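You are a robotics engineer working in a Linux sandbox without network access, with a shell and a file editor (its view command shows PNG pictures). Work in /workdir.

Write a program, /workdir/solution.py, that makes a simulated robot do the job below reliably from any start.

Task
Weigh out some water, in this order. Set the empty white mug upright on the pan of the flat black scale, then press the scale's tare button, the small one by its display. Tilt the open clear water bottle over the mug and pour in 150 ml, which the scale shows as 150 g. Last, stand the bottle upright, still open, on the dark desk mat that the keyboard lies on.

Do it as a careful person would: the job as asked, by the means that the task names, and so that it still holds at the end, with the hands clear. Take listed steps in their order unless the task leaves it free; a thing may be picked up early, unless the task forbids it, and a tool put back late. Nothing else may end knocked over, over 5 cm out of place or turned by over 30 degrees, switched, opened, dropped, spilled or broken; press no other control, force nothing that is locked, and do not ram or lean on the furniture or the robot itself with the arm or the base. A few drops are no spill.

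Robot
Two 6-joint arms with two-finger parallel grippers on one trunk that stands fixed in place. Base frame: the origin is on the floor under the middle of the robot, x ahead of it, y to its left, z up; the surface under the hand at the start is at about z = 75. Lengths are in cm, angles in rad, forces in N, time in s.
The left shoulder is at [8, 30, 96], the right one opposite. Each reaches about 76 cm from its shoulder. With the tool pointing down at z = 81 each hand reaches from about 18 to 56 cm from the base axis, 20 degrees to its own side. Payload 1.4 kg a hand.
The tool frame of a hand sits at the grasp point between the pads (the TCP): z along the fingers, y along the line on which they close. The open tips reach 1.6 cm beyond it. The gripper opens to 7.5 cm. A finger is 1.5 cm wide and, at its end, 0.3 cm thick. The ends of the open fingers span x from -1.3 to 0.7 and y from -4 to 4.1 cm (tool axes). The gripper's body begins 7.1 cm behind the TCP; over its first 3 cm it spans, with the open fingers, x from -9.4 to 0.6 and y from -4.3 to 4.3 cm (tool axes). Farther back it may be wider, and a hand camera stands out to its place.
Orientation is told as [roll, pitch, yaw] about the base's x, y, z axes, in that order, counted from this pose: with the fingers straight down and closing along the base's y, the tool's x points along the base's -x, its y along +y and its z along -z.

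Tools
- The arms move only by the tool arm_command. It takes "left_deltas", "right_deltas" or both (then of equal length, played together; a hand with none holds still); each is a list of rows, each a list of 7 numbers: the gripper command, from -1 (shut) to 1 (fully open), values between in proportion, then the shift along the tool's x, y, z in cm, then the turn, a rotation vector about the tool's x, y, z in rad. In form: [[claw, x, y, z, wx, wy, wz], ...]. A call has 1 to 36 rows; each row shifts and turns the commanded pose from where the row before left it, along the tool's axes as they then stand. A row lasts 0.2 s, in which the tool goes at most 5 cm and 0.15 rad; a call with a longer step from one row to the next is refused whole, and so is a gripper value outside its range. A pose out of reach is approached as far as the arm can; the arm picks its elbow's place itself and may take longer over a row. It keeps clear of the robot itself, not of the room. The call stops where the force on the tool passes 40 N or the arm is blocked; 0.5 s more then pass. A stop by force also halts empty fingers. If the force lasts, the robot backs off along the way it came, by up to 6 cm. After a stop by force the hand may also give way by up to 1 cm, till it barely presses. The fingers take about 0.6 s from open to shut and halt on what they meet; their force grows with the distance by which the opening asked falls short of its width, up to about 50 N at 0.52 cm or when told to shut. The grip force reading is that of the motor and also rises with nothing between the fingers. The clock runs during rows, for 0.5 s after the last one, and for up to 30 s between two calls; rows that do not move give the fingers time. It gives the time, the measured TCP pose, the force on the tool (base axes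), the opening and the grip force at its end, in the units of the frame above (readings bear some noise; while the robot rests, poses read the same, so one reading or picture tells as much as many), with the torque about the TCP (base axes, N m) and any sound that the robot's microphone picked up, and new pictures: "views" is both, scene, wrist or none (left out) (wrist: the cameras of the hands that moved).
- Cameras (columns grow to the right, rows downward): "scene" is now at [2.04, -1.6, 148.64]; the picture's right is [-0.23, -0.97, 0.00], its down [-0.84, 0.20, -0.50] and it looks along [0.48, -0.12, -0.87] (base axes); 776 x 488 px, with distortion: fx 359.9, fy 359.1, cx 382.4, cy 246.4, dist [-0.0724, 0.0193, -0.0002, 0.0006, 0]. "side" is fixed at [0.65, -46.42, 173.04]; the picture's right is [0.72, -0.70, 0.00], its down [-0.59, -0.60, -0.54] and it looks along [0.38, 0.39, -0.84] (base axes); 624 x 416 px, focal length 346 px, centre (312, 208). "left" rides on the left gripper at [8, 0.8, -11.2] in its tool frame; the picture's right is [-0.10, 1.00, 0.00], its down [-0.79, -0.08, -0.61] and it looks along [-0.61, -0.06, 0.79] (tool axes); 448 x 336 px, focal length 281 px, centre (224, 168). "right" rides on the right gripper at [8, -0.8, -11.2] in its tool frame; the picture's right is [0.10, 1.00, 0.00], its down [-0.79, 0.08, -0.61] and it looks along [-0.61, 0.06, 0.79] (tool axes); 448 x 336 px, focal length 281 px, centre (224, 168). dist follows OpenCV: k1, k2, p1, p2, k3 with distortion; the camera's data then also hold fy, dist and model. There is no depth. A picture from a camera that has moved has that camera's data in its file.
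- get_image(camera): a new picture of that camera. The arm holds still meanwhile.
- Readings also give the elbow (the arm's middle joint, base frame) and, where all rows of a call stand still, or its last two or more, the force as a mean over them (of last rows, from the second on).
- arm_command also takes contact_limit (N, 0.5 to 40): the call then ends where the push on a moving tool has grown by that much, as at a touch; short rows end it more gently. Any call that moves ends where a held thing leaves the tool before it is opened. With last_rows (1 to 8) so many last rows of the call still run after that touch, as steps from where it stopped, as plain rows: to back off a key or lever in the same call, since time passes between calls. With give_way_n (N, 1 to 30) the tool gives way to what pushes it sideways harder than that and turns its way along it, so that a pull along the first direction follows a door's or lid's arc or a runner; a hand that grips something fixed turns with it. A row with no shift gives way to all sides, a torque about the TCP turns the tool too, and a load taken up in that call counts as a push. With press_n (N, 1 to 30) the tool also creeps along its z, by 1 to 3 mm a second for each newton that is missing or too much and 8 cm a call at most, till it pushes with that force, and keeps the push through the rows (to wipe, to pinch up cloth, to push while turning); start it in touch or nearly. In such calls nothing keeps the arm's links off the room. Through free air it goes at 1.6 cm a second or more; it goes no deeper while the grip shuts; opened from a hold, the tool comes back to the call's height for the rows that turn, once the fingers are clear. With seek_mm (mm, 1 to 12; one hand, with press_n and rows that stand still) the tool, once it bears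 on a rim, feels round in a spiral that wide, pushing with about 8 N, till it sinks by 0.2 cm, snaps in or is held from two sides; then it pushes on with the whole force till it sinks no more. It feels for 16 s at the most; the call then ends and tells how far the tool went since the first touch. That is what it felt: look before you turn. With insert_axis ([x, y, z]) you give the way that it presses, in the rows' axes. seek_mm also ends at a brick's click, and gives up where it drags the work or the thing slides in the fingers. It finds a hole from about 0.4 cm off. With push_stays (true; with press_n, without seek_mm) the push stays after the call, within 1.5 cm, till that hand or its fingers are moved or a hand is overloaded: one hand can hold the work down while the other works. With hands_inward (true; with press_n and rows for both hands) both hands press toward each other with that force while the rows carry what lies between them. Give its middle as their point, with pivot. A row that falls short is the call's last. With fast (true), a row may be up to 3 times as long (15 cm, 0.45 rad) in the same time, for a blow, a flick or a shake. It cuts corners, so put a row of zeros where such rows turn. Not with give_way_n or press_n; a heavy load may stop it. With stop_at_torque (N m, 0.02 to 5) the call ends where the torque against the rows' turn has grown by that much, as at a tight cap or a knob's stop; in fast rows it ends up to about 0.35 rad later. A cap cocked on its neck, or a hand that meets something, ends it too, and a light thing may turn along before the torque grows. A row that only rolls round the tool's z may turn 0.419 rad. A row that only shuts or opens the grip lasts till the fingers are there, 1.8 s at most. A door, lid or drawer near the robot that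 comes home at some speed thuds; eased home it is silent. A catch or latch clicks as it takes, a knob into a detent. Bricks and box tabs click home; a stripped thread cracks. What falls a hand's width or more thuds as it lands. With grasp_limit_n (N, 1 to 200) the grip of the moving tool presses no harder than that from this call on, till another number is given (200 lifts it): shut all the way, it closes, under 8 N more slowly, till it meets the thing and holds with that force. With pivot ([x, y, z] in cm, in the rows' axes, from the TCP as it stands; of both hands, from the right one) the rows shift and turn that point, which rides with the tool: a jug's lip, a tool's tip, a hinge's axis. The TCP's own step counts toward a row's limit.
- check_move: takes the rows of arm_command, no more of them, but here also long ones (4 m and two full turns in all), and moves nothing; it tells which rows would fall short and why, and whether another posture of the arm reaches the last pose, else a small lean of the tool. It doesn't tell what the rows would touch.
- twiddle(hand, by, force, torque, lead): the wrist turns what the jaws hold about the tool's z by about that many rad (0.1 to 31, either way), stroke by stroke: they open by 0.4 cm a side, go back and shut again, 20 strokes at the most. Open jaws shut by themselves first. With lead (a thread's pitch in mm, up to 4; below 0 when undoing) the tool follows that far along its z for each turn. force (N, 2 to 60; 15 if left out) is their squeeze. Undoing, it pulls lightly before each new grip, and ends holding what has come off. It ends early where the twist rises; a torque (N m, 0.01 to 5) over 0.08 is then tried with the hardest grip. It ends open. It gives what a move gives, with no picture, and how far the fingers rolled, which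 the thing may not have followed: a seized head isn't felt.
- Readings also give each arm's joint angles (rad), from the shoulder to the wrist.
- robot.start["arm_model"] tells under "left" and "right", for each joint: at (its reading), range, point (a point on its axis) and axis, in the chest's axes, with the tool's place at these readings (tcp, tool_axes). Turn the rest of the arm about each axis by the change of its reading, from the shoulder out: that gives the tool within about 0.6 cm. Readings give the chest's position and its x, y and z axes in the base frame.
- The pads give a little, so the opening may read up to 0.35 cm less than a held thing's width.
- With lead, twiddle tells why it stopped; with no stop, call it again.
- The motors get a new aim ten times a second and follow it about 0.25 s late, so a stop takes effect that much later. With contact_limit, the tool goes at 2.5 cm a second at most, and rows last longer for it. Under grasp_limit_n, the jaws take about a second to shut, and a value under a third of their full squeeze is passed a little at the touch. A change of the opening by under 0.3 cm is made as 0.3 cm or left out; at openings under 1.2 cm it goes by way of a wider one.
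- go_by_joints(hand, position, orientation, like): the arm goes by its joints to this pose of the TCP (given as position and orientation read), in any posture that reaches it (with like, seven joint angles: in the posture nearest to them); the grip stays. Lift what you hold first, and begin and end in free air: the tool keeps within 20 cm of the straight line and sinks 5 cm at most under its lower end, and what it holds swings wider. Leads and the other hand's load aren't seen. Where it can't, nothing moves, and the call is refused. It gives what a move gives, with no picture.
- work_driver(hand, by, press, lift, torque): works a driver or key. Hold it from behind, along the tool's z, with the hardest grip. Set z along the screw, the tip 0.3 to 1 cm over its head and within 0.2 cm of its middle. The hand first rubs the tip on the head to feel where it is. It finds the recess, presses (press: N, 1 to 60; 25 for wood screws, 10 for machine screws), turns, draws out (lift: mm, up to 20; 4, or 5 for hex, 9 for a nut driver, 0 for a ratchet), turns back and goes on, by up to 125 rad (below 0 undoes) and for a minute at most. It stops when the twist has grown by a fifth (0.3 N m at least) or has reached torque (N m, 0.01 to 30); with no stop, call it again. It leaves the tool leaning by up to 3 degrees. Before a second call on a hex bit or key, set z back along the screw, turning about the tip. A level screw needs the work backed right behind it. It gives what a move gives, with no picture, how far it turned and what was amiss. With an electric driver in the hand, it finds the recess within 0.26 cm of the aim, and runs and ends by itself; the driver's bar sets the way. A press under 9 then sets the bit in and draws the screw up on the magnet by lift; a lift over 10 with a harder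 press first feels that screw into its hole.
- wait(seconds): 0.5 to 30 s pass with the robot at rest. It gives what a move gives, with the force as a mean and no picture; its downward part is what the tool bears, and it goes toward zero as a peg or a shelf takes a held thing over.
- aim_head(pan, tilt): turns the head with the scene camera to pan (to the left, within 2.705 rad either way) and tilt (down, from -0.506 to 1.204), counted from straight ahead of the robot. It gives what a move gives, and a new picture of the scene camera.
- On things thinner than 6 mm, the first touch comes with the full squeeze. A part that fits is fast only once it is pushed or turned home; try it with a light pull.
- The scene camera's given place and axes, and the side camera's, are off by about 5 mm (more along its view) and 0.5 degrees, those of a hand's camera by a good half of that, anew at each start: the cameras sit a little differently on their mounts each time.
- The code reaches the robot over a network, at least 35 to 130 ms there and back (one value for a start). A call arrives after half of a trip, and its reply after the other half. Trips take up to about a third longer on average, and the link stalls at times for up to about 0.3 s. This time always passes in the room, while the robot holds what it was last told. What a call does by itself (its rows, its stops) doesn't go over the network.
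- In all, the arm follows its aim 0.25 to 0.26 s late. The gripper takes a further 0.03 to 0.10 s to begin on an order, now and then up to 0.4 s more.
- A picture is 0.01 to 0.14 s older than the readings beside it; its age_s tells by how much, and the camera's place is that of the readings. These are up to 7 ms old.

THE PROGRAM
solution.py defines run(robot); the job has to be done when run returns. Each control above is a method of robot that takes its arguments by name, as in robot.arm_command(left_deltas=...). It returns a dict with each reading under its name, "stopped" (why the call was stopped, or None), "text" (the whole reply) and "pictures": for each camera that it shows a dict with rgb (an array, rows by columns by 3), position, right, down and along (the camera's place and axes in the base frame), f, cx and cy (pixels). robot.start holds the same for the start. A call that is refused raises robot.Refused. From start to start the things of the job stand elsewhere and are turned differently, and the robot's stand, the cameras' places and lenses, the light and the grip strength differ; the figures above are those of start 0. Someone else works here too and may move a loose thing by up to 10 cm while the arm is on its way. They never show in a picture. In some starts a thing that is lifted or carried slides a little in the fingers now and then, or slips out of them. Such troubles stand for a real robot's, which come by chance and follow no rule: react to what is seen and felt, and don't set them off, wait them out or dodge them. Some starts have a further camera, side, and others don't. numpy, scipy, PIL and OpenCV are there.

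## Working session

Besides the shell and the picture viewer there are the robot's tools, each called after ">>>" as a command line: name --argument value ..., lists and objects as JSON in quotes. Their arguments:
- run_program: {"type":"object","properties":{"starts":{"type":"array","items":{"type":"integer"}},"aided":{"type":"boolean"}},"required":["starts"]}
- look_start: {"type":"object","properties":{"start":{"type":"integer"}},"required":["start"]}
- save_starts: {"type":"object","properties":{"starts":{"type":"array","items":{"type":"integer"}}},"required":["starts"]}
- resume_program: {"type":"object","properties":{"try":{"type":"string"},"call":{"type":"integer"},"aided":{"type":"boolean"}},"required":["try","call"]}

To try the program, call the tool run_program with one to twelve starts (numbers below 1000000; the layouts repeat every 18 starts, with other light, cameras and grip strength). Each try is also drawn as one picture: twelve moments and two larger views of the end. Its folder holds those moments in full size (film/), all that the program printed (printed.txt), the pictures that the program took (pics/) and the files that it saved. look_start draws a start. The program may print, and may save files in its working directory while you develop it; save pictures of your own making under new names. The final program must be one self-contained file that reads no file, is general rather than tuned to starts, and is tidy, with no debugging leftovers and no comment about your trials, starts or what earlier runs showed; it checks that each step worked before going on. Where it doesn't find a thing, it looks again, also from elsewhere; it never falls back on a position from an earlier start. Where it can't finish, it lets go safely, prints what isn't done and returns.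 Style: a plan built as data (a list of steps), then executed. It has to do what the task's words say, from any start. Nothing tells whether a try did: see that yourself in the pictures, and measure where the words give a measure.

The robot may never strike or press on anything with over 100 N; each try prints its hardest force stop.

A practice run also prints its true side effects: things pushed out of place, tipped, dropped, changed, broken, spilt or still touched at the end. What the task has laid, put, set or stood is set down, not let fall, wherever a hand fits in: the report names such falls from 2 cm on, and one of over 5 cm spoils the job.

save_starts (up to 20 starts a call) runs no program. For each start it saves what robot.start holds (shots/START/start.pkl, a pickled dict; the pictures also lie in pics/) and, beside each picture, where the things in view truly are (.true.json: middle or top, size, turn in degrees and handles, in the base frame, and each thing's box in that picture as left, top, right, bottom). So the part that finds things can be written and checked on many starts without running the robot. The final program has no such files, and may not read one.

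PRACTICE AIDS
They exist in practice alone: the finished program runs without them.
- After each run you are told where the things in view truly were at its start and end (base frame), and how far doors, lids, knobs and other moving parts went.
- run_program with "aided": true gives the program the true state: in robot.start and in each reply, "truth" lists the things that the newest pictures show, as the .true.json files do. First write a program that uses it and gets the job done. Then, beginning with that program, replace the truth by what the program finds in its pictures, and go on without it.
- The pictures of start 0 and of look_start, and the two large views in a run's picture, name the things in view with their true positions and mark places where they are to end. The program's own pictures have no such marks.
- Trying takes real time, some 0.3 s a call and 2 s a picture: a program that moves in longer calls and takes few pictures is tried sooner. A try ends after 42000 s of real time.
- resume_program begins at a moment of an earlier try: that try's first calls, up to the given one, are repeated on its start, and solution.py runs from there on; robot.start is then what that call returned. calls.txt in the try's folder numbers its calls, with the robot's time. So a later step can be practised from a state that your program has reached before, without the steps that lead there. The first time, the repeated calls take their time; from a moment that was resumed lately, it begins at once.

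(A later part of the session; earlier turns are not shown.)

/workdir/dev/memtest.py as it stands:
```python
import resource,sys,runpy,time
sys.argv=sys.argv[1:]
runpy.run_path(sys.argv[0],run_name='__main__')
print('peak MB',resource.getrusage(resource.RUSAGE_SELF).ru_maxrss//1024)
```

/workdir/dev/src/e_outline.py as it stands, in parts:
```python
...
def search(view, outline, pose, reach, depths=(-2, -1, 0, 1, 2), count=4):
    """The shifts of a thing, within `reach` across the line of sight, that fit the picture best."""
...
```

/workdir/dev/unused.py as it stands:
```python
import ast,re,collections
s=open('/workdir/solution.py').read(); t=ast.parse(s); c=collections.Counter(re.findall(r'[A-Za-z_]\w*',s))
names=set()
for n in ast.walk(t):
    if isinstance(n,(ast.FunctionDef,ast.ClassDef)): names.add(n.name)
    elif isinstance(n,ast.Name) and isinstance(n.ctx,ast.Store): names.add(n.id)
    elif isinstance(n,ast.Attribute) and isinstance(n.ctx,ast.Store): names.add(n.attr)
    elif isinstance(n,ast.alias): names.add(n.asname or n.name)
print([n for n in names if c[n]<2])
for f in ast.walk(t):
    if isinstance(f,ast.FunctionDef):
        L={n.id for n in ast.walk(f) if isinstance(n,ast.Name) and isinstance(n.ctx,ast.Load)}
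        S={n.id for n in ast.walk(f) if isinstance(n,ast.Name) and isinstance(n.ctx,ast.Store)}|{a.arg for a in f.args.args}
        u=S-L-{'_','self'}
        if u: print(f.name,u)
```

```bash
cd /workdir/dev; cat mock3.py | head -60; free -m; nproc
```

```text
# kinematic stand-in, random layouts, reading errors: mock3.py seed0 seed1 [wide]
import sys, os, importlib.util, numpy as np, geo, time, traceback, pickle, io, contextlib
from mock import Mock
os.makedirs('/tmp/mock',exist_ok=True); os.chdir('/tmp/mock')
spec=importlib.util.spec_from_file_location('solution','/workdir/solution.py'); m=importlib.util.module_from_spec(spec); sys.modules['solution']=m; spec.loader.exec_module(m)
SP,RO=pickle.load(open('/workdir/dev/spots.pkl','rb'))
G={}
def layout(seed,mode):
    r=np.random.default_rng(seed); s=10 if mode.startswith('t') or (mode[0] in 'nw' and r.random()<.15) else int(r.choice([0,1,2,3,4,5,6,7,8,9,11,12,13,14,15,16,17]))
    T=geo.truth(s); t=T['parts scale pan']; scale=m.frame(m.turn(m.UP*np.radians(t['yaw']+90)),t['top'])
    while True:
        if mode in('t','f','tw'): mug,bot=(m.apply(np.linalg.inv(scale),T[n]['centre'])[:2]+r.normal(0,.6,2) for n in('mug','water bottle'))
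        else: mug,bot=r.uniform((-9,-33),(5,-18)),r.uniform((-16,13),(0,30))
        if 'w' in mode or mode=='f':
            a=r.uniform(0,7); d=r.uniform(4,10)*np.array([np.cos(a),np.sin(a)])
            if r.random()<.5: mug=mug+d
            else: bot=bot+d
        if abs(mug[1])>14 and abs(bot[1])>12.5 and min(mug[0],bot[0])>-19: break
    f=lambda p:m.at_height(m.apply(scale,[*p,0]),75)
    return s,scale,m.Mug(f(mug),r.uniform(-3.14,3.14)),f(bot),r
class M(Mock):
    def arm_command(s,**k):
        t0=s.t; super().arm_command(**k); j=G.get('job')
        if j and j.hold: s.w[j.hold.hand.name]=.6 if j.hold.kind.name=='mug' else 5.5
        if j:
            for h in j.rig.hands.values():
                if h.name+'_deltas' in k and h.arm.slack(h.arm.joints(s.T[h.name]))[0]<-.03: G['notes'].add('limit:'+[f.name for f in traceback.extract_stack() if 'solution' in f.filename][1])
        s.flow(s.t-t0); return s.reply()
    def wait(s,seconds): s.flow(seconds); return super().wait(seconds)
    def flow(s,dt):
        j=G.get('job')
        if j and j.spout:
            t=np.degrees(np.arccos(np.clip(j.spout.bottle[2,2],-1,1)))
            for _ in range(20): G['m']+=1.8*max(t-76-G['m']/21,0)**2*dt/20
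    def get_image(s,camera): s.t+=.15; s.flow(.15); G['cam']=camera; return super().get_image(camera)
def recognise(self,views):
    if G['job'] is None: self.scale,self.mug,self.bottle=G['lay']
    G['job']=self; self.spots=m.apply(self.scale,SP),RO; return []
m.Job.recognise=recognise; m.Job.follow_bottle=lambda s:None; m.Job.follow_scale=lambda s:False
m.Rig.look_round=lambda s:[]
def locate(view,o,pose,*a,**k):
    if a[1:2]==(m.HELD_SPREAD,) or G['cam'] not in m.HANDS: return pose,.8
    key=(G['cam'],o.__name__)
    if key in G['seen'] and np.linalg.norm(G['seen'][key]-pose[:3,3])<2.5: return pose,.8
    r=G['r']; c=pose[:3,3]+9*m.UP; P=m.frame(origin=c+r.normal(0,.6,3))@m.frame(m.turn(r.normal(0,.035,3)))@m.frame(origin=-c)@pose
    if o is m.ring_outline or any(f.name=='__init__' for f in traceback.extract_stack()): return pose,.8
    G['seen'][key]=P[:3,3]; return P,.8
m.locate=locate; m.fit_quality=lambda *a:.8
m.find_handle=lambda s:G['job'].mug.handle
class R:
    def __init__(s,*a): pass
    def read(s,v,e): return int(round(G['m']))
m.Reader=R
mode=sys.argv[3] if len(sys.argv)>3 else 'n'
if 'slip' in sys.argv:
    _st=m.Job.stand_bottle
    def st(self):
        if not G.get('slipped'):
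            G['slipped']=1; self.bottle=m.at_height(m.apply(self.hold.hand.pose,self.grip.point(0)),75); self.hold.kind=m.Kind('bottle',m.held_bottle_outline,.5,14,(9,10),7.5,3); raise m.Trouble('slip')
        _st(self)
               total        used        free      shared  buff/cache   available
Mem:            3984         373        3518          13         325        3611
Swap:              0           0           0
2
```

```bash
cd /workdir/dev; time python3 memtest.py mock3.py 0 6 n 2>&1 | tail -12; python3 unused.py 2>&1 | tail -5; awk 'length>120' ../solution.py | wc -l; grep -n -i "devtools\|pickle\|open(\|truth" ../solution.py; cp ../solution.py sol_v2.py
```

```text
0 s 8 mug [ 36. -34.] bot [42. 28.] l g0 tow -105 tw 45 posts 395 cpu 12 OK
1 s 13 mug [ 38. -25.] bot [34. 14.] l g0 tow -105 tw 45 posts 343 cpu 12 OK
2 s 1 mug [ 47. -33.] bot [38. 24.] l g0 tow -180 tw 90 posts 1043 cpu 12 OK
3 s 10 mug [50. 12.] bot [24. 37.] l g3 tow -165 tw 75 posts 905 cpu 10 OK
4 s 15 mug [ 59. -43.] bot [49.  8.] l g0 tow -90 tw 60 posts 115 cpu 14 OK
5 s 0 mug [ 48. -40.] bot [35.  9.] l g0 tow -142 tw 90 posts 865 cpu 12 OK
peak MB 166
[]
panel_outline {'eye'}
advance {'grams', 'brim', 'weir'}
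0
real	1m13.658s
user	1m11.020s
sys	0m0.996s
```

>>> run_program --starts '[212,213,214,215,216,217,218,219,220,221,222,223]'

```text
start 212: the program ran to its end; ended at 235 s after 207 calls; force stops 0; side effects: none; picture: runs/022_start212/film.png
truly, at the start (base frame, cm): mug middle [48.1, -25.6, 79.7], turned 55.0 degrees; parts scale pan top [54.8, -1.0, 76.8], turned -90.0 degrees; parts scale tare button middle [44.4, -6.5, 76.9], slid to -0.0 (shut 0.0, open 0.2); water bottle middle [46.6, 23.0, 85.6], turned 67.0 degrees; desk mat middle [75.9, 36.5, 75.1], turned -93.0 degrees; lid middle [45.0, 35.0, 75.6], turned -90.0 degrees; parts scale middle [53.0, -1.0, 75.9], turned -90.0 degrees; nut middle [69.8, -59.8, 76.8], turned -90.0 degrees
truly, at the end (base frame, cm): mug middle [55.8, -1.1, 81.5], turned 36.0 degrees; parts scale pan top [54.8, -1.0, 76.8], turned -90.0 degrees; parts scale tare button middle [44.4, -6.5, 76.9], slid to -0.0 (shut 0.0, open 0.2); water bottle middle [70.7, 24.4, 85.9], turned 75.0 degrees; desk mat middle [75.9, 36.6, 75.1], turned -93.0 degrees
truly, parts that move: parts scale tare button slides from 0 (shut) to 2 (open) mm: -0 at the start, -0 to 2 on the way, -0 at the end; FN key slides from 0 (shut) to 2 (open) mm: -0 at the start, -0 to -0 on the way, -0 at the end; Menu key slides from 0 (shut) to 2 (open) mm: -0 at the start, -0 to -0 on the way, -0 at the end; left Ctrl key slides from 0 (shut) to 2 (open) mm: -0 at the start, -0 to -0 on the way, -0 at the end; Alt key slides from 0 (shut) to 2 (open) mm: -0 at the start, -0 to -0 on the way, -0 at the end; space bar slides from 0 (shut) to 2 (open) mm: -0 at the start, -0 to -0 on the way, -0 at the end; left Shift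 key slides from 0 (shut) to 2 (open) mm: -0 at the start, -0 to -0 on the way, -0 at the end; Z key slides from 0 (shut) to 2 (open) mm: -0 at the start, -0 to -0 on the way, -0 at the end
Done; the scale shows 148 g.

start 213: the program ran to its end; ended at 203 s after 198 calls; force stops 0; side effects: none; picture: runs/022_start213/film.png
truly, at the start (base frame, cm): mug middle [47.7, -37.2, 79.7], turned 58.0 degrees; parts scale pan top [54.8, -11.0, 76.8], turned -90.0 degrees; parts scale tare button middle [44.4, -16.5, 76.9], slid to -0.0 (shut 0.0, open 0.2); water bottle middle [42.9, 13.7, 85.6], turned 7.0 degrees; desk mat middle [75.9, 26.5, 75.1], turned -93.0 degrees; lid middle [45.0, 25.0, 75.6], turned -90.0 degrees; left Ctrl key middle [66.3, 45.6, 76.1], slid to -0.0 (shut 0.0, open 0.2); FN key middle [67.4, 43.8, 76.1], slid to -0.0 (shut 0.0, open 0.2); Menu key middle [68.4, 42.2, 76.1], slid to -0.0 (shut 0.0, open 0.2); Alt key middle [69.4, 40.6, 76.2], slid to -0.0 (shut 0.0, open 0.2); left Shift key middle [68.3, 45.7, 76.3], slid to -0.0 (shut 0.0, open 0.2); Z key middle [69.9, 43.1, 76.4], slid to -0.0 (shut 0.0, open 0.2); X key middle [70.9, 41.5, 76.4], slid to -0.0 (shut 0.0, open 0.2); space bar middle [72.4, 35.8, 76.2], slid to -0.0 (shut 0.0, open 0.2); C key middle [71.9, 39.9, 76.4], slid to -0.0 (shut 0.0, open 0.2); V key middle [72.9, 38.3, 76.4], slid to -0.0 (shut 0.0, open 0.2)
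truly, at the end (base frame, cm): mug middle [56.2, -9.8, 81.5], turned 12.0 degrees; parts scale pan top [54.8, -11.0, 76.8], turned -90.0 degrees; parts scale tare button middle [44.4, -16.5, 76.9], slid to -0.0 (shut 0.0, open 0.2); water bottle middle [69.8, 14.9, 85.9], turned 8.0 degrees; desk mat middle [75.9, 26.6, 75.1], turned -93.0 degrees
truly, parts that move: parts scale tare button slides from 0 (shut) to 2 (open) mm: -0 at the start, -0 to 2 on the way, -0 at the end; left Ctrl key slides from 0 (shut) to 2 (open) mm: -0 at the start, -0 to -0 on the way, -0 at the end; FN key slides from 0 (shut) to 2 (open) mm: -0 at the start, -0 to -0 on the way, -0 at the end; Menu key slides from 0 (shut) to 2 (open) mm: -0 at the start, -0 to -0 on the way, -0 at the end; Alt key slides from 0 (shut) to 2 (open) mm: -0 at the start, -0 to -0 on the way, -0 at the end; left Shift key slides from 0 (shut) to 2 (open) mm: -0 at the start, -0 to -0 on the way, -0 at the end; Z key slides from 0 (shut) to 2 (open) mm: -0 at the start, -0 to -0 on the way, -0 at the end; X key slides from 0 (shut) to 2 (open) mm: -0 at the start, -0 to -0 on the way, -0 at the end
Done; the scale shows 149 g.

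start 214: the program ran to its end; ended at 211 s after 206 calls; force stops 0; side effects: none; picture: runs/022_start214/film.png
truly, at the start (base frame, cm): mug middle [50.6, -32.8, 79.7], turned -166.0 degrees; parts scale pan top [54.8, -1.0, 76.8], turned -90.0 degrees; parts scale tare button middle [44.4, -6.5, 76.9], slid to -0.0 (shut 0.0, open 0.2); water bottle middle [44.9, 21.1, 85.6], turned 82.0 degrees; desk mat middle [75.9, 36.5, 75.1], turned -93.0 degrees; lid middle [45.0, 35.0, 75.6], turned -90.0 degrees; parts scale middle [53.0, -1.0, 75.9], turned -90.0 degrees; Alt key middle [69.4, 50.6, 76.2], slid to -0.0 (shut 0.0, open 0.2); space bar middle [72.4, 45.8, 76.2], slid to -0.0 (shut 0.0, open 0.2); Menu key middle [68.4, 52.2, 76.1], slid to -0.0 (shut 0.0, open 0.2); FN key middle [67.4, 53.8, 76.1], slid to -0.0 (shut 0.0, open 0.2); left Ctrl key middle [66.3, 55.6, 76.1], slid to -0.0 (shut 0.0, open 0.2); Alt Gr key middle [75.5, 40.8, 76.2], slid to -0.0 (shut 0.0, open 0.2); nut middle [69.8, -59.8, 76.8], turned -90.0 degrees; C key middle [71.9, 49.9, 76.4], slid to -0.0 (shut 0.0, open 0.2); V key middle [72.9, 48.3, 76.4], slid to -0.0 (shut 0.0, open 0.2)
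truly, at the end (base frame, cm): mug middle [55.7, -3.9, 81.5], turned -80.0 degrees; parts scale pan top [54.8, -1.0, 76.8], turned -90.0 degrees; parts scale tare button middle [44.4, -6.5, 76.9], slid to -0.0 (shut 0.0, open 0.2); water bottle middle [75.7, 22.7, 85.9], turned 95.0 degrees; desk mat middle [75.9, 36.5, 75.1], turned -93.0 degrees
truly, parts that move: parts scale tare button slides from 0 (shut) to 2 (open) mm: -0 at the start, -0 to 2 on the way, -0 at the end; Alt key slides from 0 (shut) to 2 (open) mm: -0 at the start, -0 to -0 on the way, -0 at the end; space bar slides from 0 (shut) to 2 (open) mm: -0 at the start, -0 to -0 on the way, -0 at the end; Menu key slides from 0 (shut) to 2 (open) mm: -0 at the start, -0 to -0 on the way, -0 at the end; FN key slides from 0 (shut) to 2 (open) mm: -0 at the start, -0 to -0 on the way, -0 at the end; left Ctrl key slides from 0 (shut) to 2 (open) mm: -0 at the start, -0 to -0 on the way, -0 at the end; Alt Gr key slides from 0 (shut) to 2 (open) mm: -0 at the start, -0 to -0 on the way, -0 at the end; C key slides from 0 (shut) to 2 (open) mm: -0 at the start, -0 to -0 on the way, -0 at the end
Done; the scale shows 149 g.

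start 215: the program ran to its end; ended at 192 s after 181 calls; force stops 0; side effects: none; picture: runs/022_start215/film.png
truly, at the start (base frame, cm): mug middle [48.4, -35.9, 79.7], turned 17.0 degrees; parts scale pan top [49.8, -6.0, 76.8], turned -90.0 degrees; parts scale tare button middle [39.4, -11.5, 76.9], slid to -0.0 (shut 0.0, open 0.2); water bottle middle [48.4, 7.1, 85.6], turned 87.0 degrees; desk mat middle [70.9, 31.5, 75.1], turned -93.0 degrees; lid middle [40.0, 30.0, 75.6], turned -90.0 degrees; Alt key middle [64.4, 45.6, 76.2], slid to -0.0 (shut 0.0, open 0.2); Menu key middle [63.4, 47.2, 76.1], slid to -0.0 (shut 0.0, open 0.2); FN key middle [62.4, 48.8, 76.1], slid to -0.0 (shut 0.0, open 0.2); left Ctrl key middle [61.3, 50.6, 76.1], slid to -0.0 (shut 0.0, open 0.2); space bar middle [67.4, 40.8, 76.2], slid to -0.0 (shut 0.0, open 0.2); X key middle [65.9, 46.5, 76.4], slid to -0.0 (shut 0.0, open 0.2); Z key middle [64.9, 48.1, 76.4], slid to -0.0 (shut 0.0, open 0.2); C key middle [66.9, 44.9, 76.4], slid to -0.0 (shut 0.0, open 0.2); V key middle [67.9, 43.3, 76.4], slid to -0.0 (shut 0.0, open 0.2); left Shift key middle [63.3, 50.7, 76.3], slid to -0.0 (shut 0.0, open 0.2)
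truly, at the end (base frame, cm): mug middle [50.5, -5.4, 81.5], turned 22.0 degrees; parts scale pan top [49.8, -6.0, 76.8], turned -90.0 degrees; parts scale tare button middle [39.4, -11.5, 76.9], slid to -0.0 (shut 0.0, open 0.2); water bottle middle [63.4, 22.0, 85.9], turned 87.0 degrees; desk mat middle [70.9, 31.5, 75.1], turned -93.0 degrees
truly, parts that move: parts scale tare button slides from 0 (shut) to 2 (open) mm: -0 at the start, -0 to 2 on the way, -0 at the end; Alt key slides from 0 (shut) to 2 (open) mm: -0 at the start, -0 to -0 on the way, -0 at the end; Menu key slides from 0 (shut) to 2 (open) mm: -0 at the start, -0 to -0 on the way, -0 at the end; FN key slides from 0 (shut) to 2 (open) mm: -0 at the start, -0 to -0 on the way, -0 at the end; left Ctrl key slides from 0 (shut) to 2 (open) mm: -0 at the start, -0 to -0 on the way, -0 at the end; space bar slides from 0 (shut) to 2 (open) mm: -0 at the start, -0 to -0 on the way, -0 at the end; X key slides from 0 (shut) to 2 (open) mm: -0 at the start, -0 to -0 on the way, -0 at the end; Z key slides from 0 (shut) to 2 (open) mm: -0 at the start, -0 to -0 on the way, -0 at the end
Done; the scale shows 148 g.

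start 216: the program ran to its end; ended at 200 s after 201 calls; force stops 0; side effects: none; picture: runs/022_start216/film.png
truly, at the start (base frame, cm): mug middle [49.5, -43.3, 79.7], turned -69.0 degrees; parts scale pan top [49.8, -11.0, 76.8], turned -90.0 degrees; parts scale tare button middle [39.4, -16.5, 76.9], slid to -0.0 (shut 0.0, open 0.2); water bottle middle [34.9, 13.0, 85.6], turned -118.0 degrees; desk mat middle [70.9, 26.5, 75.1], turned -93.0 degrees; lid middle [40.0, 25.0, 75.6], turned -90.0 degrees; FN key middle [62.4, 43.8, 76.1], slid to -0.0 (shut 0.0, open 0.2); left Ctrl key middle [61.3, 45.6, 76.1], slid to -0.0 (shut 0.0, open 0.2); Menu key middle [63.4, 42.2, 76.1], slid to -0.0 (shut 0.0, open 0.2); Alt key middle [64.4, 40.6, 76.2], slid to -0.0 (shut 0.0, open 0.2); left Shift key middle [63.3, 45.7, 76.3], slid to -0.0 (shut 0.0, open 0.2); space bar middle [67.4, 35.8, 76.2], slid to -0.0 (shut 0.0, open 0.2); Z key middle [64.9, 43.1, 76.4], slid to -0.0 (shut 0.0, open 0.2); X key middle [65.9, 41.5, 76.4], slid to -0.0 (shut 0.0, open 0.2); C key middle [66.9, 39.9, 76.4], slid to -0.0 (shut 0.0, open 0.2); V key middle [67.9, 38.3, 76.4], slid to -0.0 (shut 0.0, open 0.2)
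truly, at the end (base frame, cm): mug middle [51.6, -13.2, 81.5], turned -32.0 degrees; parts scale pan top [49.8, -11.0, 76.8], turned -90.0 degrees; parts scale tare button middle [39.4, -16.5, 76.9], slid to -0.0 (shut 0.0, open 0.2); water bottle middle [66.0, 16.2, 85.9], turned -118.0 degrees; desk mat middle [70.9, 26.5, 75.1], turned -93.0 degrees
truly, parts that move: parts scale tare button slides from 0 (shut) to 2 (open) mm: -0 at the start, -0 to 2 on the way, -0 at the end; FN key slides from 0 (shut) to 2 (open) mm: -0 at the start, -0 to -0 on the way, -0 at the end; left Ctrl key slides from 0 (shut) to 2 (open) mm: -0 at the start, -0 to -0 on the way, -0 at the end; Menu key slides from 0 (shut) to 2 (open) mm: -0 at the start, -0 to -0 on the way, -0 at the end; Alt key slides from 0 (shut) to 2 (open) mm: -0 at the start, -0 to -0 on the way, -0 at the end; left Shift key slides from 0 (shut) to 2 (open) mm: -0 at the start, -0 to -0 on the way, -0 at the end; space bar slides from 0 (shut) to 2 (open) mm: -0 at the start, -0 to -0 on the way, -0 at the end; Z key slides from 0 (shut) to 2 (open) mm: -0 at the start, -0 to -0 on the way, -0 at the end
Done; the scale shows 150 g.

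start 217: the program ran to its end; ended at 218 s after 181 calls; force stops 0; side effects: none; picture: runs/022_start217/film.png
truly, at the start (base frame, cm): mug middle [47.3, -23.6, 79.7], turned -47.0 degrees; parts scale pan top [44.8, -1.0, 76.8], turned -90.0 degrees; parts scale tare button middle [34.4, -6.5, 76.9], slid to -0.0 (shut 0.0, open 0.2); water bottle middle [42.4, 16.8, 85.6], turned -88.0 degrees; desk mat middle [65.9, 36.5, 75.1], turned -93.0 degrees; lid middle [35.0, 35.0, 75.6], turned -90.0 degrees; space bar middle [62.4, 45.8, 76.2], slid to -0.0 (shut 0.0, open 0.2); Alt Gr key middle [65.5, 40.8, 76.2], slid to -0.0 (shut 0.0, open 0.2); right Ctrl key middle [66.7, 39.0, 76.2], slid to -0.0 (shut 0.0, open 0.2); Alt key middle [59.4, 50.6, 76.2], slid to -0.0 (shut 0.0, open 0.2); left arrow key middle [67.3, 37.2, 76.2], slid to -0.0 (shut 0.0, open 0.2); Menu key middle [58.4, 52.2, 76.1], slid to -0.0 (shut 0.0, open 0.2); down arrow key middle [68.2, 35.6, 76.2], slid to -0.0 (shut 0.0, open 0.2); parts scale middle [43.0, -1.0, 75.9], turned -90.0 degrees; N key middle [64.9, 45.2, 76.4], slid to -0.0 (shut 0.0, open 0.2); B key middle [63.9, 46.7, 76.4], slid to -0.0 (shut 0.0, open 0.2)
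truly, at the end (base frame, cm): mug middle [45.2, -3.5, 81.5], turned -75.0 degrees; parts scale pan top [44.8, -1.0, 76.8], turned -90.0 degrees; parts scale tare button middle [34.4, -6.5, 76.9], slid to -0.0 (shut 0.0, open 0.2); water bottle middle [60.1, 25.0, 85.9], turned -82.0 degrees; desk mat middle [65.9, 36.5, 75.1], turned -93.0 degrees
truly, parts that move: parts scale tare button slides from 0 (shut) to 2 (open) mm: -0 at the start, -0 to 2 on the way, -0 at the end; space bar slides from 0 (shut) to 2 (open) mm: -0 at the start, -0 to -0 on the way, -0 at the end; Alt Gr key slides from 0 (shut) to 2 (open) mm: -0 at the start, -0 to -0 on the way, -0 at the end; right Ctrl key slides from 0 (shut) to 2 (open) mm: -0 at the start, -0 to -0 on the way, -0 at the end; Alt key slides from 0 (shut) to 2 (open) mm: -0 at the start, -0 to -0 on the way, -0 at the end; left arrow key slides from 0 (shut) to 2 (open) mm: -0 at the start, -0 to -0 on the way, -0 at the end; Menu key slides from 0 (shut) to 2 (open) mm: -0 at the start, -0 to -0 on the way, -0 at the end; down arrow key slides from 0 (shut) to 2 (open) mm: -0 at the start, -0 to -0 on the way, -0 at the end
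Done; the scale shows 149 g.

start 218: the program ran to its end; ended at 195 s after 174 calls; force stops 0; side effects: none; picture: runs/022_start218/film.png
truly, at the start (base frame, cm): mug middle [36.2, -27.8, 79.7], turned -82.0 degrees; parts scale pan top [44.8, -1.0, 76.8], turned -90.0 degrees; parts scale tare button middle [34.4, -6.5, 76.9], slid to -0.0 (shut 0.0, open 0.2); water bottle middle [34.7, 13.6, 85.6], turned 134.0 degrees; desk mat middle [65.9, 36.5, 75.1], turned -93.0 degrees; lid middle [35.0, 35.0, 75.6], turned -90.0 degrees; space bar middle [62.4, 45.8, 76.2], slid to -0.0 (shut 0.0, open 0.2); Alt Gr key middle [65.5, 40.8, 76.2], slid to -0.0 (shut 0.0, open 0.2); right Ctrl key middle [66.7, 39.0, 76.2], slid to -0.0 (shut 0.0, open 0.2); left arrow key middle [67.3, 37.2, 76.2], slid to -0.0 (shut 0.0, open 0.2); Alt key middle [59.4, 50.6, 76.2], slid to -0.0 (shut 0.0, open 0.2); down arrow key middle [68.2, 35.6, 76.2], slid to -0.0 (shut 0.0, open 0.2); Menu key middle [58.4, 52.2, 76.1], slid to -0.0 (shut 0.0, open 0.2); N key middle [64.9, 45.2, 76.4], slid to -0.0 (shut 0.0, open 0.2); B key middle [63.9, 46.7, 76.4], slid to -0.0 (shut 0.0, open 0.2); M key middle [65.9, 43.6, 76.4], slid to -0.0 (shut 0.0, open 0.2)
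truly, at the end (base frame, cm): mug middle [47.0, -2.1, 81.5], turned -40.0 degrees; parts scale pan top [44.8, -1.0, 76.8], turned -90.0 degrees; parts scale tare button middle [34.4, -6.5, 76.9], slid to -0.0 (shut 0.0, open 0.2); water bottle middle [60.1, 25.6, 85.9], turned 132.0 degrees; desk mat middle [65.9, 36.5, 75.1], turned -93.0 degrees
truly, parts that move: parts scale tare button slides from 0 (shut) to 2 (open) mm: -0 at the start, -0 to 2 on the way, -0 at the end; space bar slides from 0 (shut) to 2 (open) mm: -0 at the start, -0 to -0 on the way, -0 at the end; Alt Gr key slides from 0 (shut) to 2 (open) mm: -0 at the start, -0 to -0 on the way, -0 at the end; right Ctrl key slides from 0 (shut) to 2 (open) mm: -0 at the start, -0 to -0 on the way, -0 at the end; left arrow key slides from 0 (shut) to 2 (open) mm: -0 at the start, -0 to -0 on the way, -0 at the end; Alt key slides from 0 (shut) to 2 (open) mm: -0 at the start, -0 to -0 on the way, -0 at the end; down arrow key slides from 0 (shut) to 2 (open) mm: -0 at the start, -0 to -0 on the way, -0 at the end; Menu key slides from 0 (shut) to 2 (open) mm: -0 at the start, -0 to -0 on the way, -0 at the end
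Done; the scale shows 152 g.

start 219: the program ran to its end; ended at 203 s after 175 calls; force stops 0; side effects: none; picture: runs/022_start219/film.png
truly, at the start (base frame, cm): mug middle [46.4, -31.2, 79.7], turned -120.0 degrees; parts scale pan top [54.8, -1.0, 76.8], turned -90.0 degrees; parts scale tare button middle [44.4, -6.5, 76.9], slid to -0.0 (shut 0.0, open 0.2); water bottle middle [38.9, 27.2, 85.6], turned 48.0 degrees; desk mat middle [75.9, 36.5, 75.1], turned -93.0 degrees; lid middle [45.0, 35.0, 75.6], turned -90.0 degrees; space bar middle [72.4, 45.8, 76.2], slid to -0.0 (shut 0.0, open 0.2); Alt Gr key middle [75.5, 40.8, 76.2], slid to -0.0 (shut 0.0, open 0.2); right Ctrl key middle [76.7, 39.0, 76.2], slid to -0.0 (shut 0.0, open 0.2); Alt key middle [69.4, 50.6, 76.2], slid to -0.0 (shut 0.0, open 0.2); left arrow key middle [77.3, 37.2, 76.2], slid to -0.0 (shut 0.0, open 0.2); Menu key middle [68.4, 52.2, 76.1], slid to -0.0 (shut 0.0, open 0.2); N key middle [74.9, 45.2, 76.4], slid to -0.0 (shut 0.0, open 0.2); B key middle [73.9, 46.7, 76.4], slid to -0.0 (shut 0.0, open 0.2); M key middle [75.9, 43.6, 76.4], slid to -0.0 (shut 0.0, open 0.2); V key middle [72.9, 48.3, 76.4], slid to -0.0 (shut 0.0, open 0.2)
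truly, at the end (base frame, cm): mug middle [54.5, -3.7, 81.5], turned -91.0 degrees; parts scale tare button middle [44.4, -6.5, 76.9], slid to -0.0 (shut 0.0, open 0.2); water bottle middle [70.0, 25.3, 85.9], turned 43.0 degrees; desk mat middle [75.9, 36.6, 75.1], turned -93.0 degrees
truly, parts that move: parts scale tare button slides from 0 (shut) to 2 (open) mm: -0 at the start, -0 to 2 on the way, -0 at the end; space bar slides from 0 (shut) to 2 (open) mm: -0 at the start, -0 to -0 on the way, -0 at the end; Alt Gr key slides from 0 (shut) to 2 (open) mm: -0 at the start, -0 to -0 on the way, -0 at the end; right Ctrl key slides from 0 (shut) to 2 (open) mm: -0 at the start, -0 to -0 on the way, -0 at the end; Alt key slides from 0 (shut) to 2 (open) mm: -0 at the start, -0 to -0 on the way, -0 at the end; left arrow key slides from 0 (shut) to 2 (open) mm: -0 at the start, -0 to -0 on the way, -0 at the end; Menu key slides from 0 (shut) to 2 (open) mm: -0 at the start, -0 to -0 on the way, -0 at the end; N key slides from 0 (shut) to 2 (open) mm: -0 at the start, -0 to -0 on the way, -0 at the end
Done; the scale shows 150 g.

start 220: the program ran to its end; ended at 206 s after 197 calls; force stops 0; side effects: none; picture: runs/022_start220/film.png
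truly, at the start (base frame, cm): mug middle [42.8, -24.7, 79.7], turned 158.0 degrees; parts scale pan top [49.8, -6.0, 76.8], turned -90.0 degrees; parts scale tare button middle [39.4, -11.5, 76.9], slid to -0.0 (shut 0.0, open 0.2); water bottle middle [49.4, 15.1, 85.6], turned -69.0 degrees; desk mat middle [70.9, 31.5, 75.1], turned -93.0 degrees; lid middle [40.0, 30.0, 75.6], turned -90.0 degrees; parts scale middle [48.0, -6.0, 75.9], turned -90.0 degrees; Alt key middle [64.4, 45.6, 76.2], slid to -0.0 (shut 0.0, open 0.2); Menu key middle [63.4, 47.2, 76.1], slid to -0.0 (shut 0.0, open 0.2); FN key middle [62.4, 48.8, 76.1], slid to -0.0 (shut 0.0, open 0.2); space bar middle [67.4, 40.8, 76.2], slid to -0.0 (shut 0.0, open 0.2); left Ctrl key middle [61.3, 50.6, 76.1], slid to -0.0 (shut 0.0, open 0.2); X key middle [65.9, 46.5, 76.4], slid to -0.0 (shut 0.0, open 0.2); C key middle [66.9, 44.9, 76.4], slid to -0.0 (shut 0.0, open 0.2); Z key middle [64.9, 48.1, 76.4], slid to -0.0 (shut 0.0, open 0.2); V key middle [67.9, 43.3, 76.4], slid to -0.0 (shut 0.0, open 0.2)
truly, at the end (base frame, cm): mug middle [49.5, -9.1, 81.5], turned -91.0 degrees; parts scale tare button middle [39.4, -11.5, 76.9], slid to -0.0 (shut 0.0, open 0.2); water bottle middle [72.1, 18.1, 85.9], turned -43.0 degrees; desk mat middle [70.9, 31.6, 75.1], turned -93.0 degrees
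truly, parts that move: parts scale tare button slides from 0 (shut) to 2 (open) mm: -0 at the start, -0 to 2 on the way, -0 at the end; Alt key slides from 0 (shut) to 2 (open) mm: -0 at the start, -0 to -0 on the way, -0 at the end; Menu key slides from 0 (shut) to 2 (open) mm: -0 at the start, -0 to -0 on the way, -0 at the end; FN key slides from 0 (shut) to 2 (open) mm: -0 at the start, -0 to -0 on the way, -0 at the end; space bar slides from 0 (shut) to 2 (open) mm: -0 at the start, -0 to -0 on the way, -0 at the end; left Ctrl key slides from 0 (shut) to 2 (open) mm: -0 at the start, -0 to -0 on the way, -0 at the end; X key slides from 0 (shut) to 2 (open) mm: -0 at the start, -0 to -0 on the way, -0 at the end; C key slides from 0 (shut) to 2 (open) mm: -0 at the start, -0 to -0 on the way, -0 at the end
Done; the scale shows 148 g.

start 221: the program ran to its end; ended at 320 s after 268 calls; force stops 0; side effects: none; picture: runs/022_start221/film.png
truly, at the start (base frame, cm): mug middle [53.1, -20.6, 79.7], turned 57.0 degrees; parts scale pan top [49.8, -1.0, 76.8], turned -90.0 degrees; parts scale tare button middle [39.4, -6.5, 76.9], slid to -0.0 (shut 0.0, open 0.2); water bottle middle [45.5, 21.2, 85.6], turned 2.0 degrees; desk mat middle [70.9, 36.5, 75.1], turned -93.0 degrees; lid middle [40.0, 35.0, 75.6], turned -90.0 degrees; parts scale middle [48.0, -1.0, 75.9], turned -90.0 degrees; space bar middle [67.4, 45.8, 76.2], slid to -0.0 (shut 0.0, open 0.2); Alt key middle [64.4, 50.6, 76.2], slid to -0.0 (shut 0.0, open 0.2); Menu key middle [63.4, 52.2, 76.1], slid to -0.0 (shut 0.0, open 0.2); Alt Gr key middle [70.5, 40.8, 76.2], slid to -0.0 (shut 0.0, open 0.2); FN key middle [62.4, 53.8, 76.1], slid to -0.0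 (shut 0.0, open 0.2); right Ctrl key middle [71.7, 39.0, 76.2], slid to -0.0 (shut 0.0, open 0.2); left arrow key middle [72.3, 37.2, 76.2], slid to -0.0 (shut 0.0, open 0.2); B key middle [68.9, 46.7, 76.4], slid to -0.0 (shut 0.0, open 0.2); V key middle [67.9, 48.3, 76.4], slid to -0.0 (shut 0.0, open 0.2)
truly, at the end (base frame, cm): mug middle [51.6, -1.1, 81.5], turned 11.0 degrees; parts scale pan top [49.8, -1.0, 76.8], turned -90.0 degrees; parts scale tare button middle [39.4, -6.5, 76.9], slid to -0.0 (shut 0.0, open 0.2); water bottle middle [63.9, 26.5, 85.9], turned 3.0 degrees; desk mat middle [70.9, 36.5, 75.1], turned -93.0 degrees
truly, parts that move: parts scale tare button slides from 0 (shut) to 2 (open) mm: -0 at the start, -0 to 2 on the way, -0 at the end; space bar slides from 0 (shut) to 2 (open) mm: -0 at the start, -0 to -0 on the way, -0 at the end; Alt key slides from 0 (shut) to 2 (open) mm: -0 at the start, -0 to -0 on the way, -0 at the end; Menu key slides from 0 (shut) to 2 (open) mm: -0 at the start, -0 to -0 on the way, -0 at the end; Alt Gr key slides from 0 (shut) to 2 (open) mm: -0 at the start, -0 to -0 on the way, -0 at the end; FN key slides from 0 (shut) to 2 (open) mm: -0 at the start, -0 to -0 on the way, -0 at the end; right Ctrl key slides from 0 (shut) to 2 (open) mm: -0 at the start, -0 to -0 on the way, -0 at the end; left arrow key slides from 0 (shut) to 2 (open) mm: -0 at the start, -0 to -0 on the way, -0 at the end
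Could not pour in 150 g: the left hand did not get where it should.
Done; the scale shows 152 g.

start 222: the program ran to its end; ended at 210 s after 227 calls; force stops 0; side effects: none; picture: runs/022_start222/film.png
truly, at the start (base frame, cm): mug middle [59.1, -30.7, 79.7], turned -4.0 degrees; parts scale pan top [54.8, -11.0, 76.8], turned -90.0 degrees; parts scale tare button middle [44.4, -16.5, 76.9], slid to -0.0 (shut 0.0, open 0.2); water bottle middle [40.4, 11.4, 85.6], turned -86.0 degrees; desk mat middle [75.9, 26.5, 75.1], turned -93.0 degrees; lid middle [45.0, 25.0, 75.6], turned -90.0 degrees; left Ctrl key middle [66.3, 45.6, 76.1], slid to -0.0 (shut 0.0, open 0.2); FN key middle [67.4, 43.8, 76.1], slid to -0.0 (shut 0.0, open 0.2); Menu key middle [68.4, 42.2, 76.1], slid to -0.0 (shut 0.0, open 0.2); Alt key middle [69.4, 40.6, 76.2], slid to -0.0 (shut 0.0, open 0.2); left Shift key middle [68.3, 45.7, 76.3], slid to -0.0 (shut 0.0, open 0.2); Z key middle [69.9, 43.1, 76.4], slid to -0.0 (shut 0.0, open 0.2); X key middle [70.9, 41.5, 76.4], slid to -0.0 (shut 0.0, open 0.2); space bar middle [72.4, 35.8, 76.2], slid to -0.0 (shut 0.0, open 0.2); C key middle [71.9, 39.9, 76.4], slid to -0.0 (shut 0.0, open 0.2); V key middle [72.9, 38.3, 76.4], slid to -0.0 (shut 0.0, open 0.2)
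truly, at the end (base frame, cm): mug middle [55.9, -10.7, 81.5], turned -25.0 degrees; parts scale pan top [54.8, -11.0, 76.8], turned -90.0 degrees; parts scale tare button middle [44.4, -16.5, 76.9], slid to -0.0 (shut 0.0, open 0.2); water bottle middle [73.9, 14.9, 85.9], turned -59.0 degrees; desk mat middle [75.9, 26.6, 75.1], turned -93.0 degrees
truly, parts that move: parts scale tare button slides from 0 (shut) to 2 (open) mm: -0 at the start, -0 to 2 on the way, -0 at the end; left Ctrl key slides from 0 (shut) to 2 (open) mm: -0 at the start, -0 to -0 on the way, -0 at the end; FN key slides from 0 (shut) to 2 (open) mm: -0 at the start, -0 to -0 on the way, -0 at the end; Menu key slides from 0 (shut) to 2 (open) mm: -0 at the start, -0 to -0 on the way, -0 at the end; Alt key slides from 0 (shut) to 2 (open) mm: -0 at the start, -0 to -0 on the way, -0 at the end; left Shift key slides from 0 (shut) to 2 (open) mm: -0 at the start, -0 to -0 on the way, -0 at the end; Z key slides from 0 (shut) to 2 (open) mm: -0 at the start, -0 to -0 on the way, -0 at the end; X key slides from 0 (shut) to 2 (open) mm: -0 at the start, -0 to -0 on the way, -0 at the end
Done; the scale shows 153 g.

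start 223: the program ran to its end; ended at 221 s after 206 calls; force stops 0; side effects: none; picture: runs/022_start223/film.png
truly, at the start (base frame, cm): mug middle [47.9, -31.2, 79.7], turned -32.0 degrees; parts scale pan top [49.8, -11.0, 76.8], turned -90.0 degrees; parts scale tare button middle [39.4, -16.5, 76.9], slid to -0.0 (shut 0.0, open 0.2); water bottle middle [37.1, 10.6, 85.6], turned 118.0 degrees; desk mat middle [70.9, 26.5, 75.1], turned -93.0 degrees; lid middle [40.0, 25.0, 75.6], turned -90.0 degrees; FN key middle [62.4, 43.8, 76.1], slid to -0.0 (shut 0.0, open 0.2); left Ctrl key middle [61.3, 45.6, 76.1], slid to -0.0 (shut 0.0, open 0.2); Menu key middle [63.4, 42.2, 76.1], slid to -0.0 (shut 0.0, open 0.2); Alt key middle [64.4, 40.6, 76.2], slid to -0.0 (shut 0.0, open 0.2); space bar middle [67.4, 35.8, 76.2], slid to -0.0 (shut 0.0, open 0.2); left Shift key middle [63.3, 45.7, 76.3], slid to -0.0 (shut 0.0, open 0.2); Z key middle [64.9, 43.1, 76.4], slid to -0.0 (shut 0.0, open 0.2); X key middle [65.9, 41.5, 76.4], slid to -0.0 (shut 0.0, open 0.2); C key middle [66.9, 39.9, 76.4], slid to -0.0 (shut 0.0, open 0.2); V key middle [67.9, 38.3, 76.4], slid to -0.0 (shut 0.0, open 0.2)
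truly, at the end (base frame, cm): mug middle [51.7, -11.4, 81.5], turned -9.0 degrees; parts scale pan top [49.8, -11.0, 76.8], turned -90.0 degrees; parts scale tare button middle [39.4, -16.5, 76.9], slid to -0.0 (shut 0.0, open 0.2); water bottle middle [64.1, 15.6, 85.9], turned 139.0 degrees; desk mat middle [70.9, 26.6, 75.1], turned -93.0 degrees
truly, parts that move: parts scale tare button slides from 0 (shut) to 2 (open) mm: -0 at the start, -0 to 2 on the way, -0 at the end; FN key slides from 0 (shut) to 2 (open) mm: -0 at the start, -0 to -0 on the way, -0 at the end; left Ctrl key slides from 0 (shut) to 2 (open) mm: -0 at the start, -0 to -0 on the way, -0 at the end; Menu key slides from 0 (shut) to 2 (open) mm: -0 at the start, -0 to -0 on the way, -0 at the end; Alt key slides from 0 (shut) to 2 (open) mm: -0 at the start, -0 to -0 on the way, -0 at the end; space bar slides from 0 (shut) to 2 (open) mm: -0 at the start, -0 to -0 on the way, -0 at the end; left Shift key slides from 0 (shut) to 2 (open) mm: -0 at the start, -0 to -0 on the way, -0 at the end; Z key slides from 0 (shut) to 2 (open) mm: -0 at the start, -0 to -0 on the way, -0 at the end
Done; the scale shows 151 g.
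```

View /workdir/runs/022_start221/film.png

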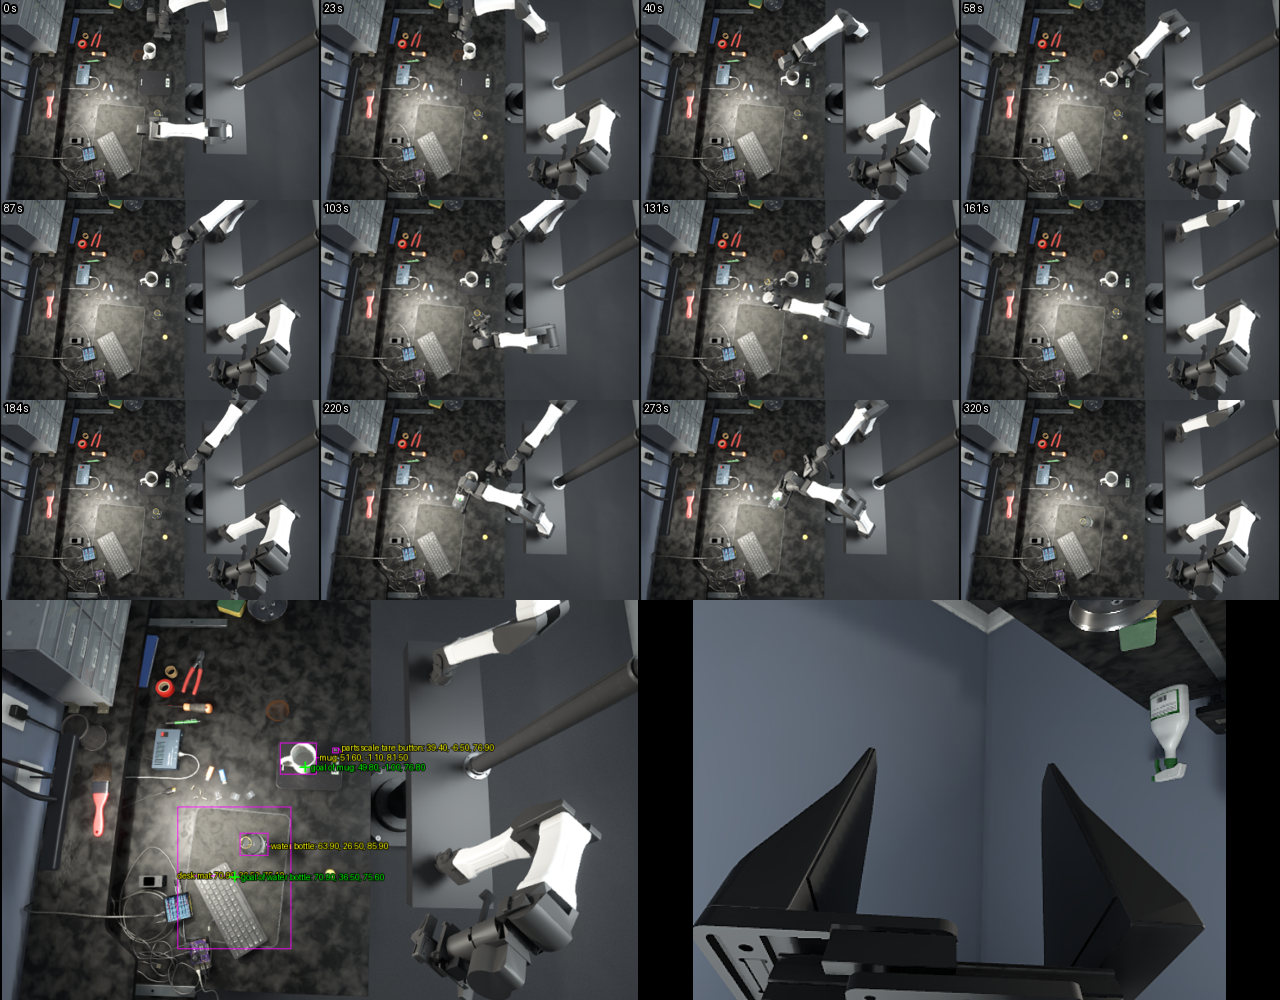

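```bash
cd /workdir/runs/022_start221; ls; ls film | head -20; ls pics | wc -l; ls pics | tail -12; sed -n '1,3p' calls.txt | cut -c1-300
```

```text
calls.txt
film
film.png
pics
printed.txt
solution.py
00_0s.png
01_23s.png
02_40s.png
03_58s.png
04_87s.png
05_103s.png
06_131s.png
07_161s.png
08_184s.png
09_220s.png
10_273s.png
11_320s.png
254
271_right.json
271_right.png
274_right.json
274_right.png
276_right.json
276_right.png
279_left.json
279_left.png
285_left.json
285_left.png
292_left.json
292_left.png
1 2.2 s arm_command
2 4.7 s arm_command
3 8.2 s arm_command
```

```bash
cd /workdir/dev; cat > lastdisp.py <<'EOF'
import sys, glob, os, re, numpy as np, cv2
tiles=[]
for run in sorted(glob.glob('/workdir/runs/%s_*'%sys.argv[1])):
    P=sorted(glob.glob(run+'/pics/*.png'))
    wr=[p for p in P if re.search('_(left|right)',p)]
    last=wr[-1].split('_')[-1]; other='right.png' if last=='left.png' else 'left.png'
    p=[p for p in wr if p.endswith(other)][-1]
    im=cv2.imread(p); cv2.putText(im,run[-8:],(4,16),0,.6,(0,255,255),2); tiles.append(im)
while len(tiles)%4: tiles.append(tiles[0]*0)
cv2.imwrite('m1.png',np.vstack([np.hstack(tiles[i:i+4]) for i in range(0,len(tiles),4)]))
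EOF
python3 lastdisp.py 022
```

```text
(no output)
```

View /workdir/dev/m1.png

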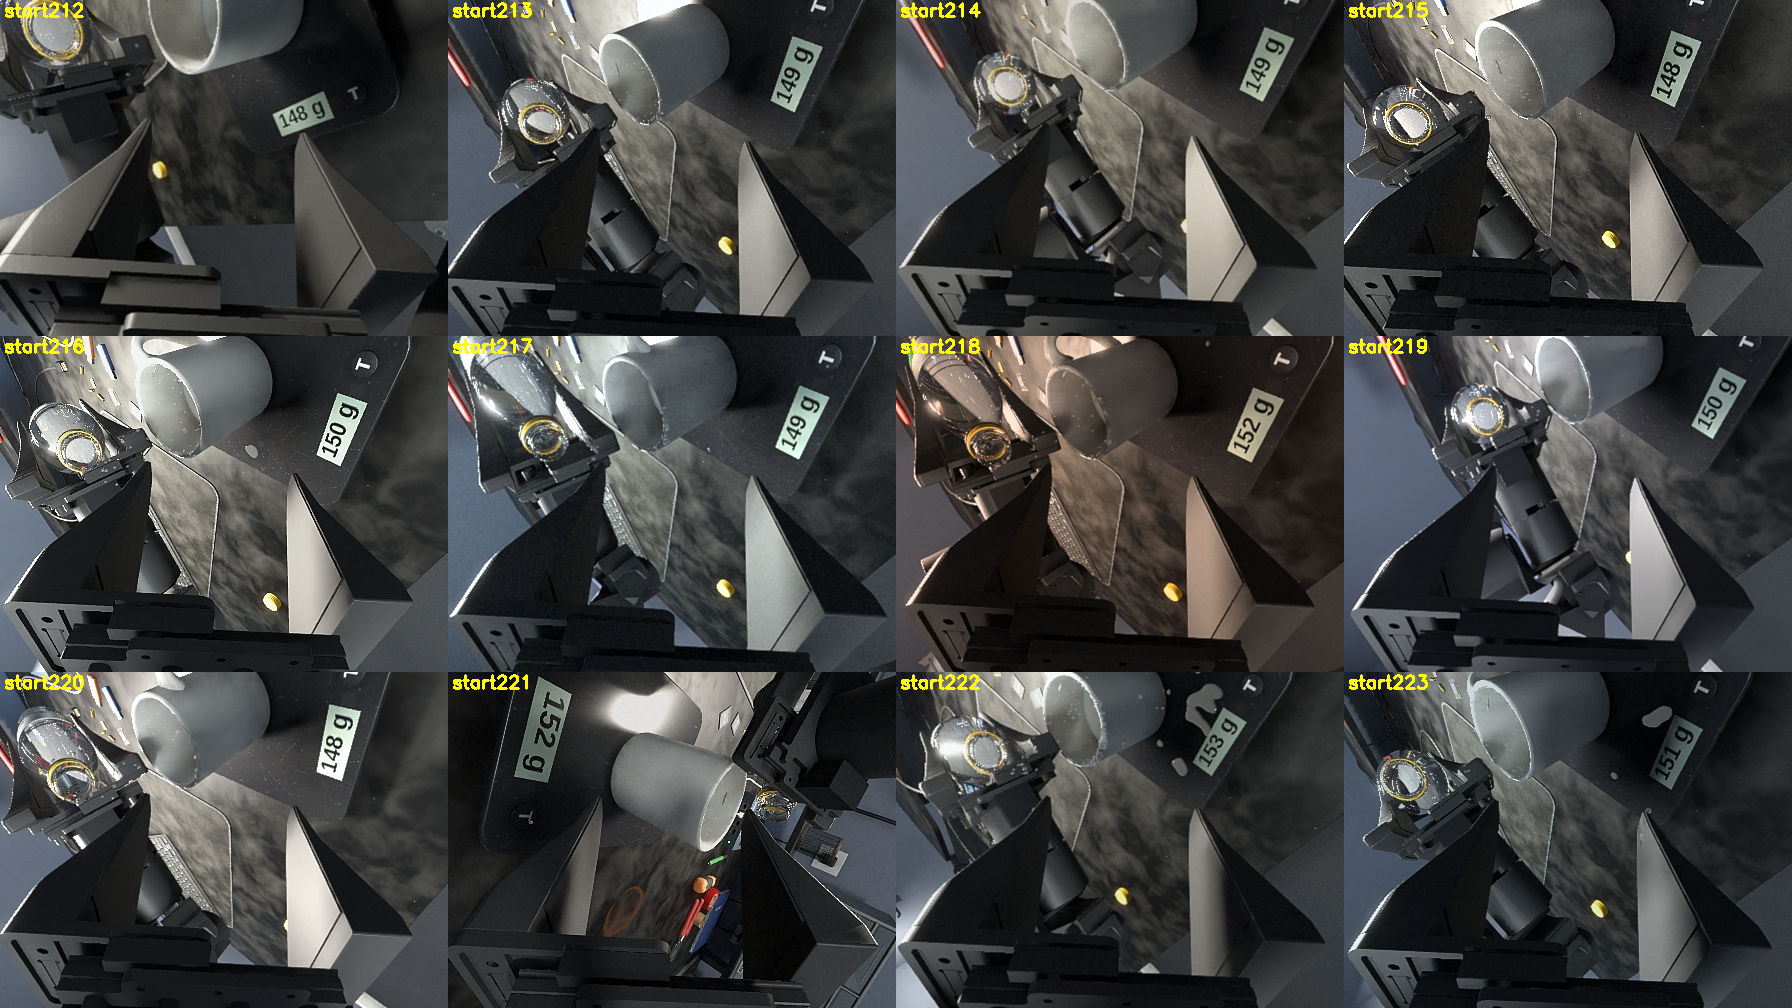

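```bash
cd /workdir/dev; cat > pourpics.py <<'EOF'
import sys, glob, os, re, numpy as np, cv2
run=glob.glob('/workdir/runs/%s'%sys.argv[1])[0]; a,b=int(sys.argv[2]),int(sys.argv[3]); st=int(sys.argv[4]) if len(sys.argv)>4 else 1
P=sorted(glob.glob(run+'/pics/*.png'))
wr=[p for p in P if re.search('_(left|right)',p)]
last=wr[-1].split('_')[-1]; other='right.png' if last=='left.png' else 'left.png'
W=[p for p in wr if p.endswith(other)]
print(len(W))
tiles=[]
for p in W[a:b or None:st]:
    im=cv2.imread(p)[:200]; cv2.putText(im,os.path.basename(p),(4,190),0,.6,(0,255,255),2); tiles.append(im)
while len(tiles)%4: tiles.append(tiles[0]*0)
cv2.imwrite('m1.png',np.vstack([np.hstack(tiles[i:i+4]) for i in range(0,len(tiles),4)]))
EOF
python3 pourpics.py 022_start222 -40 0 2
```

```text
60
```

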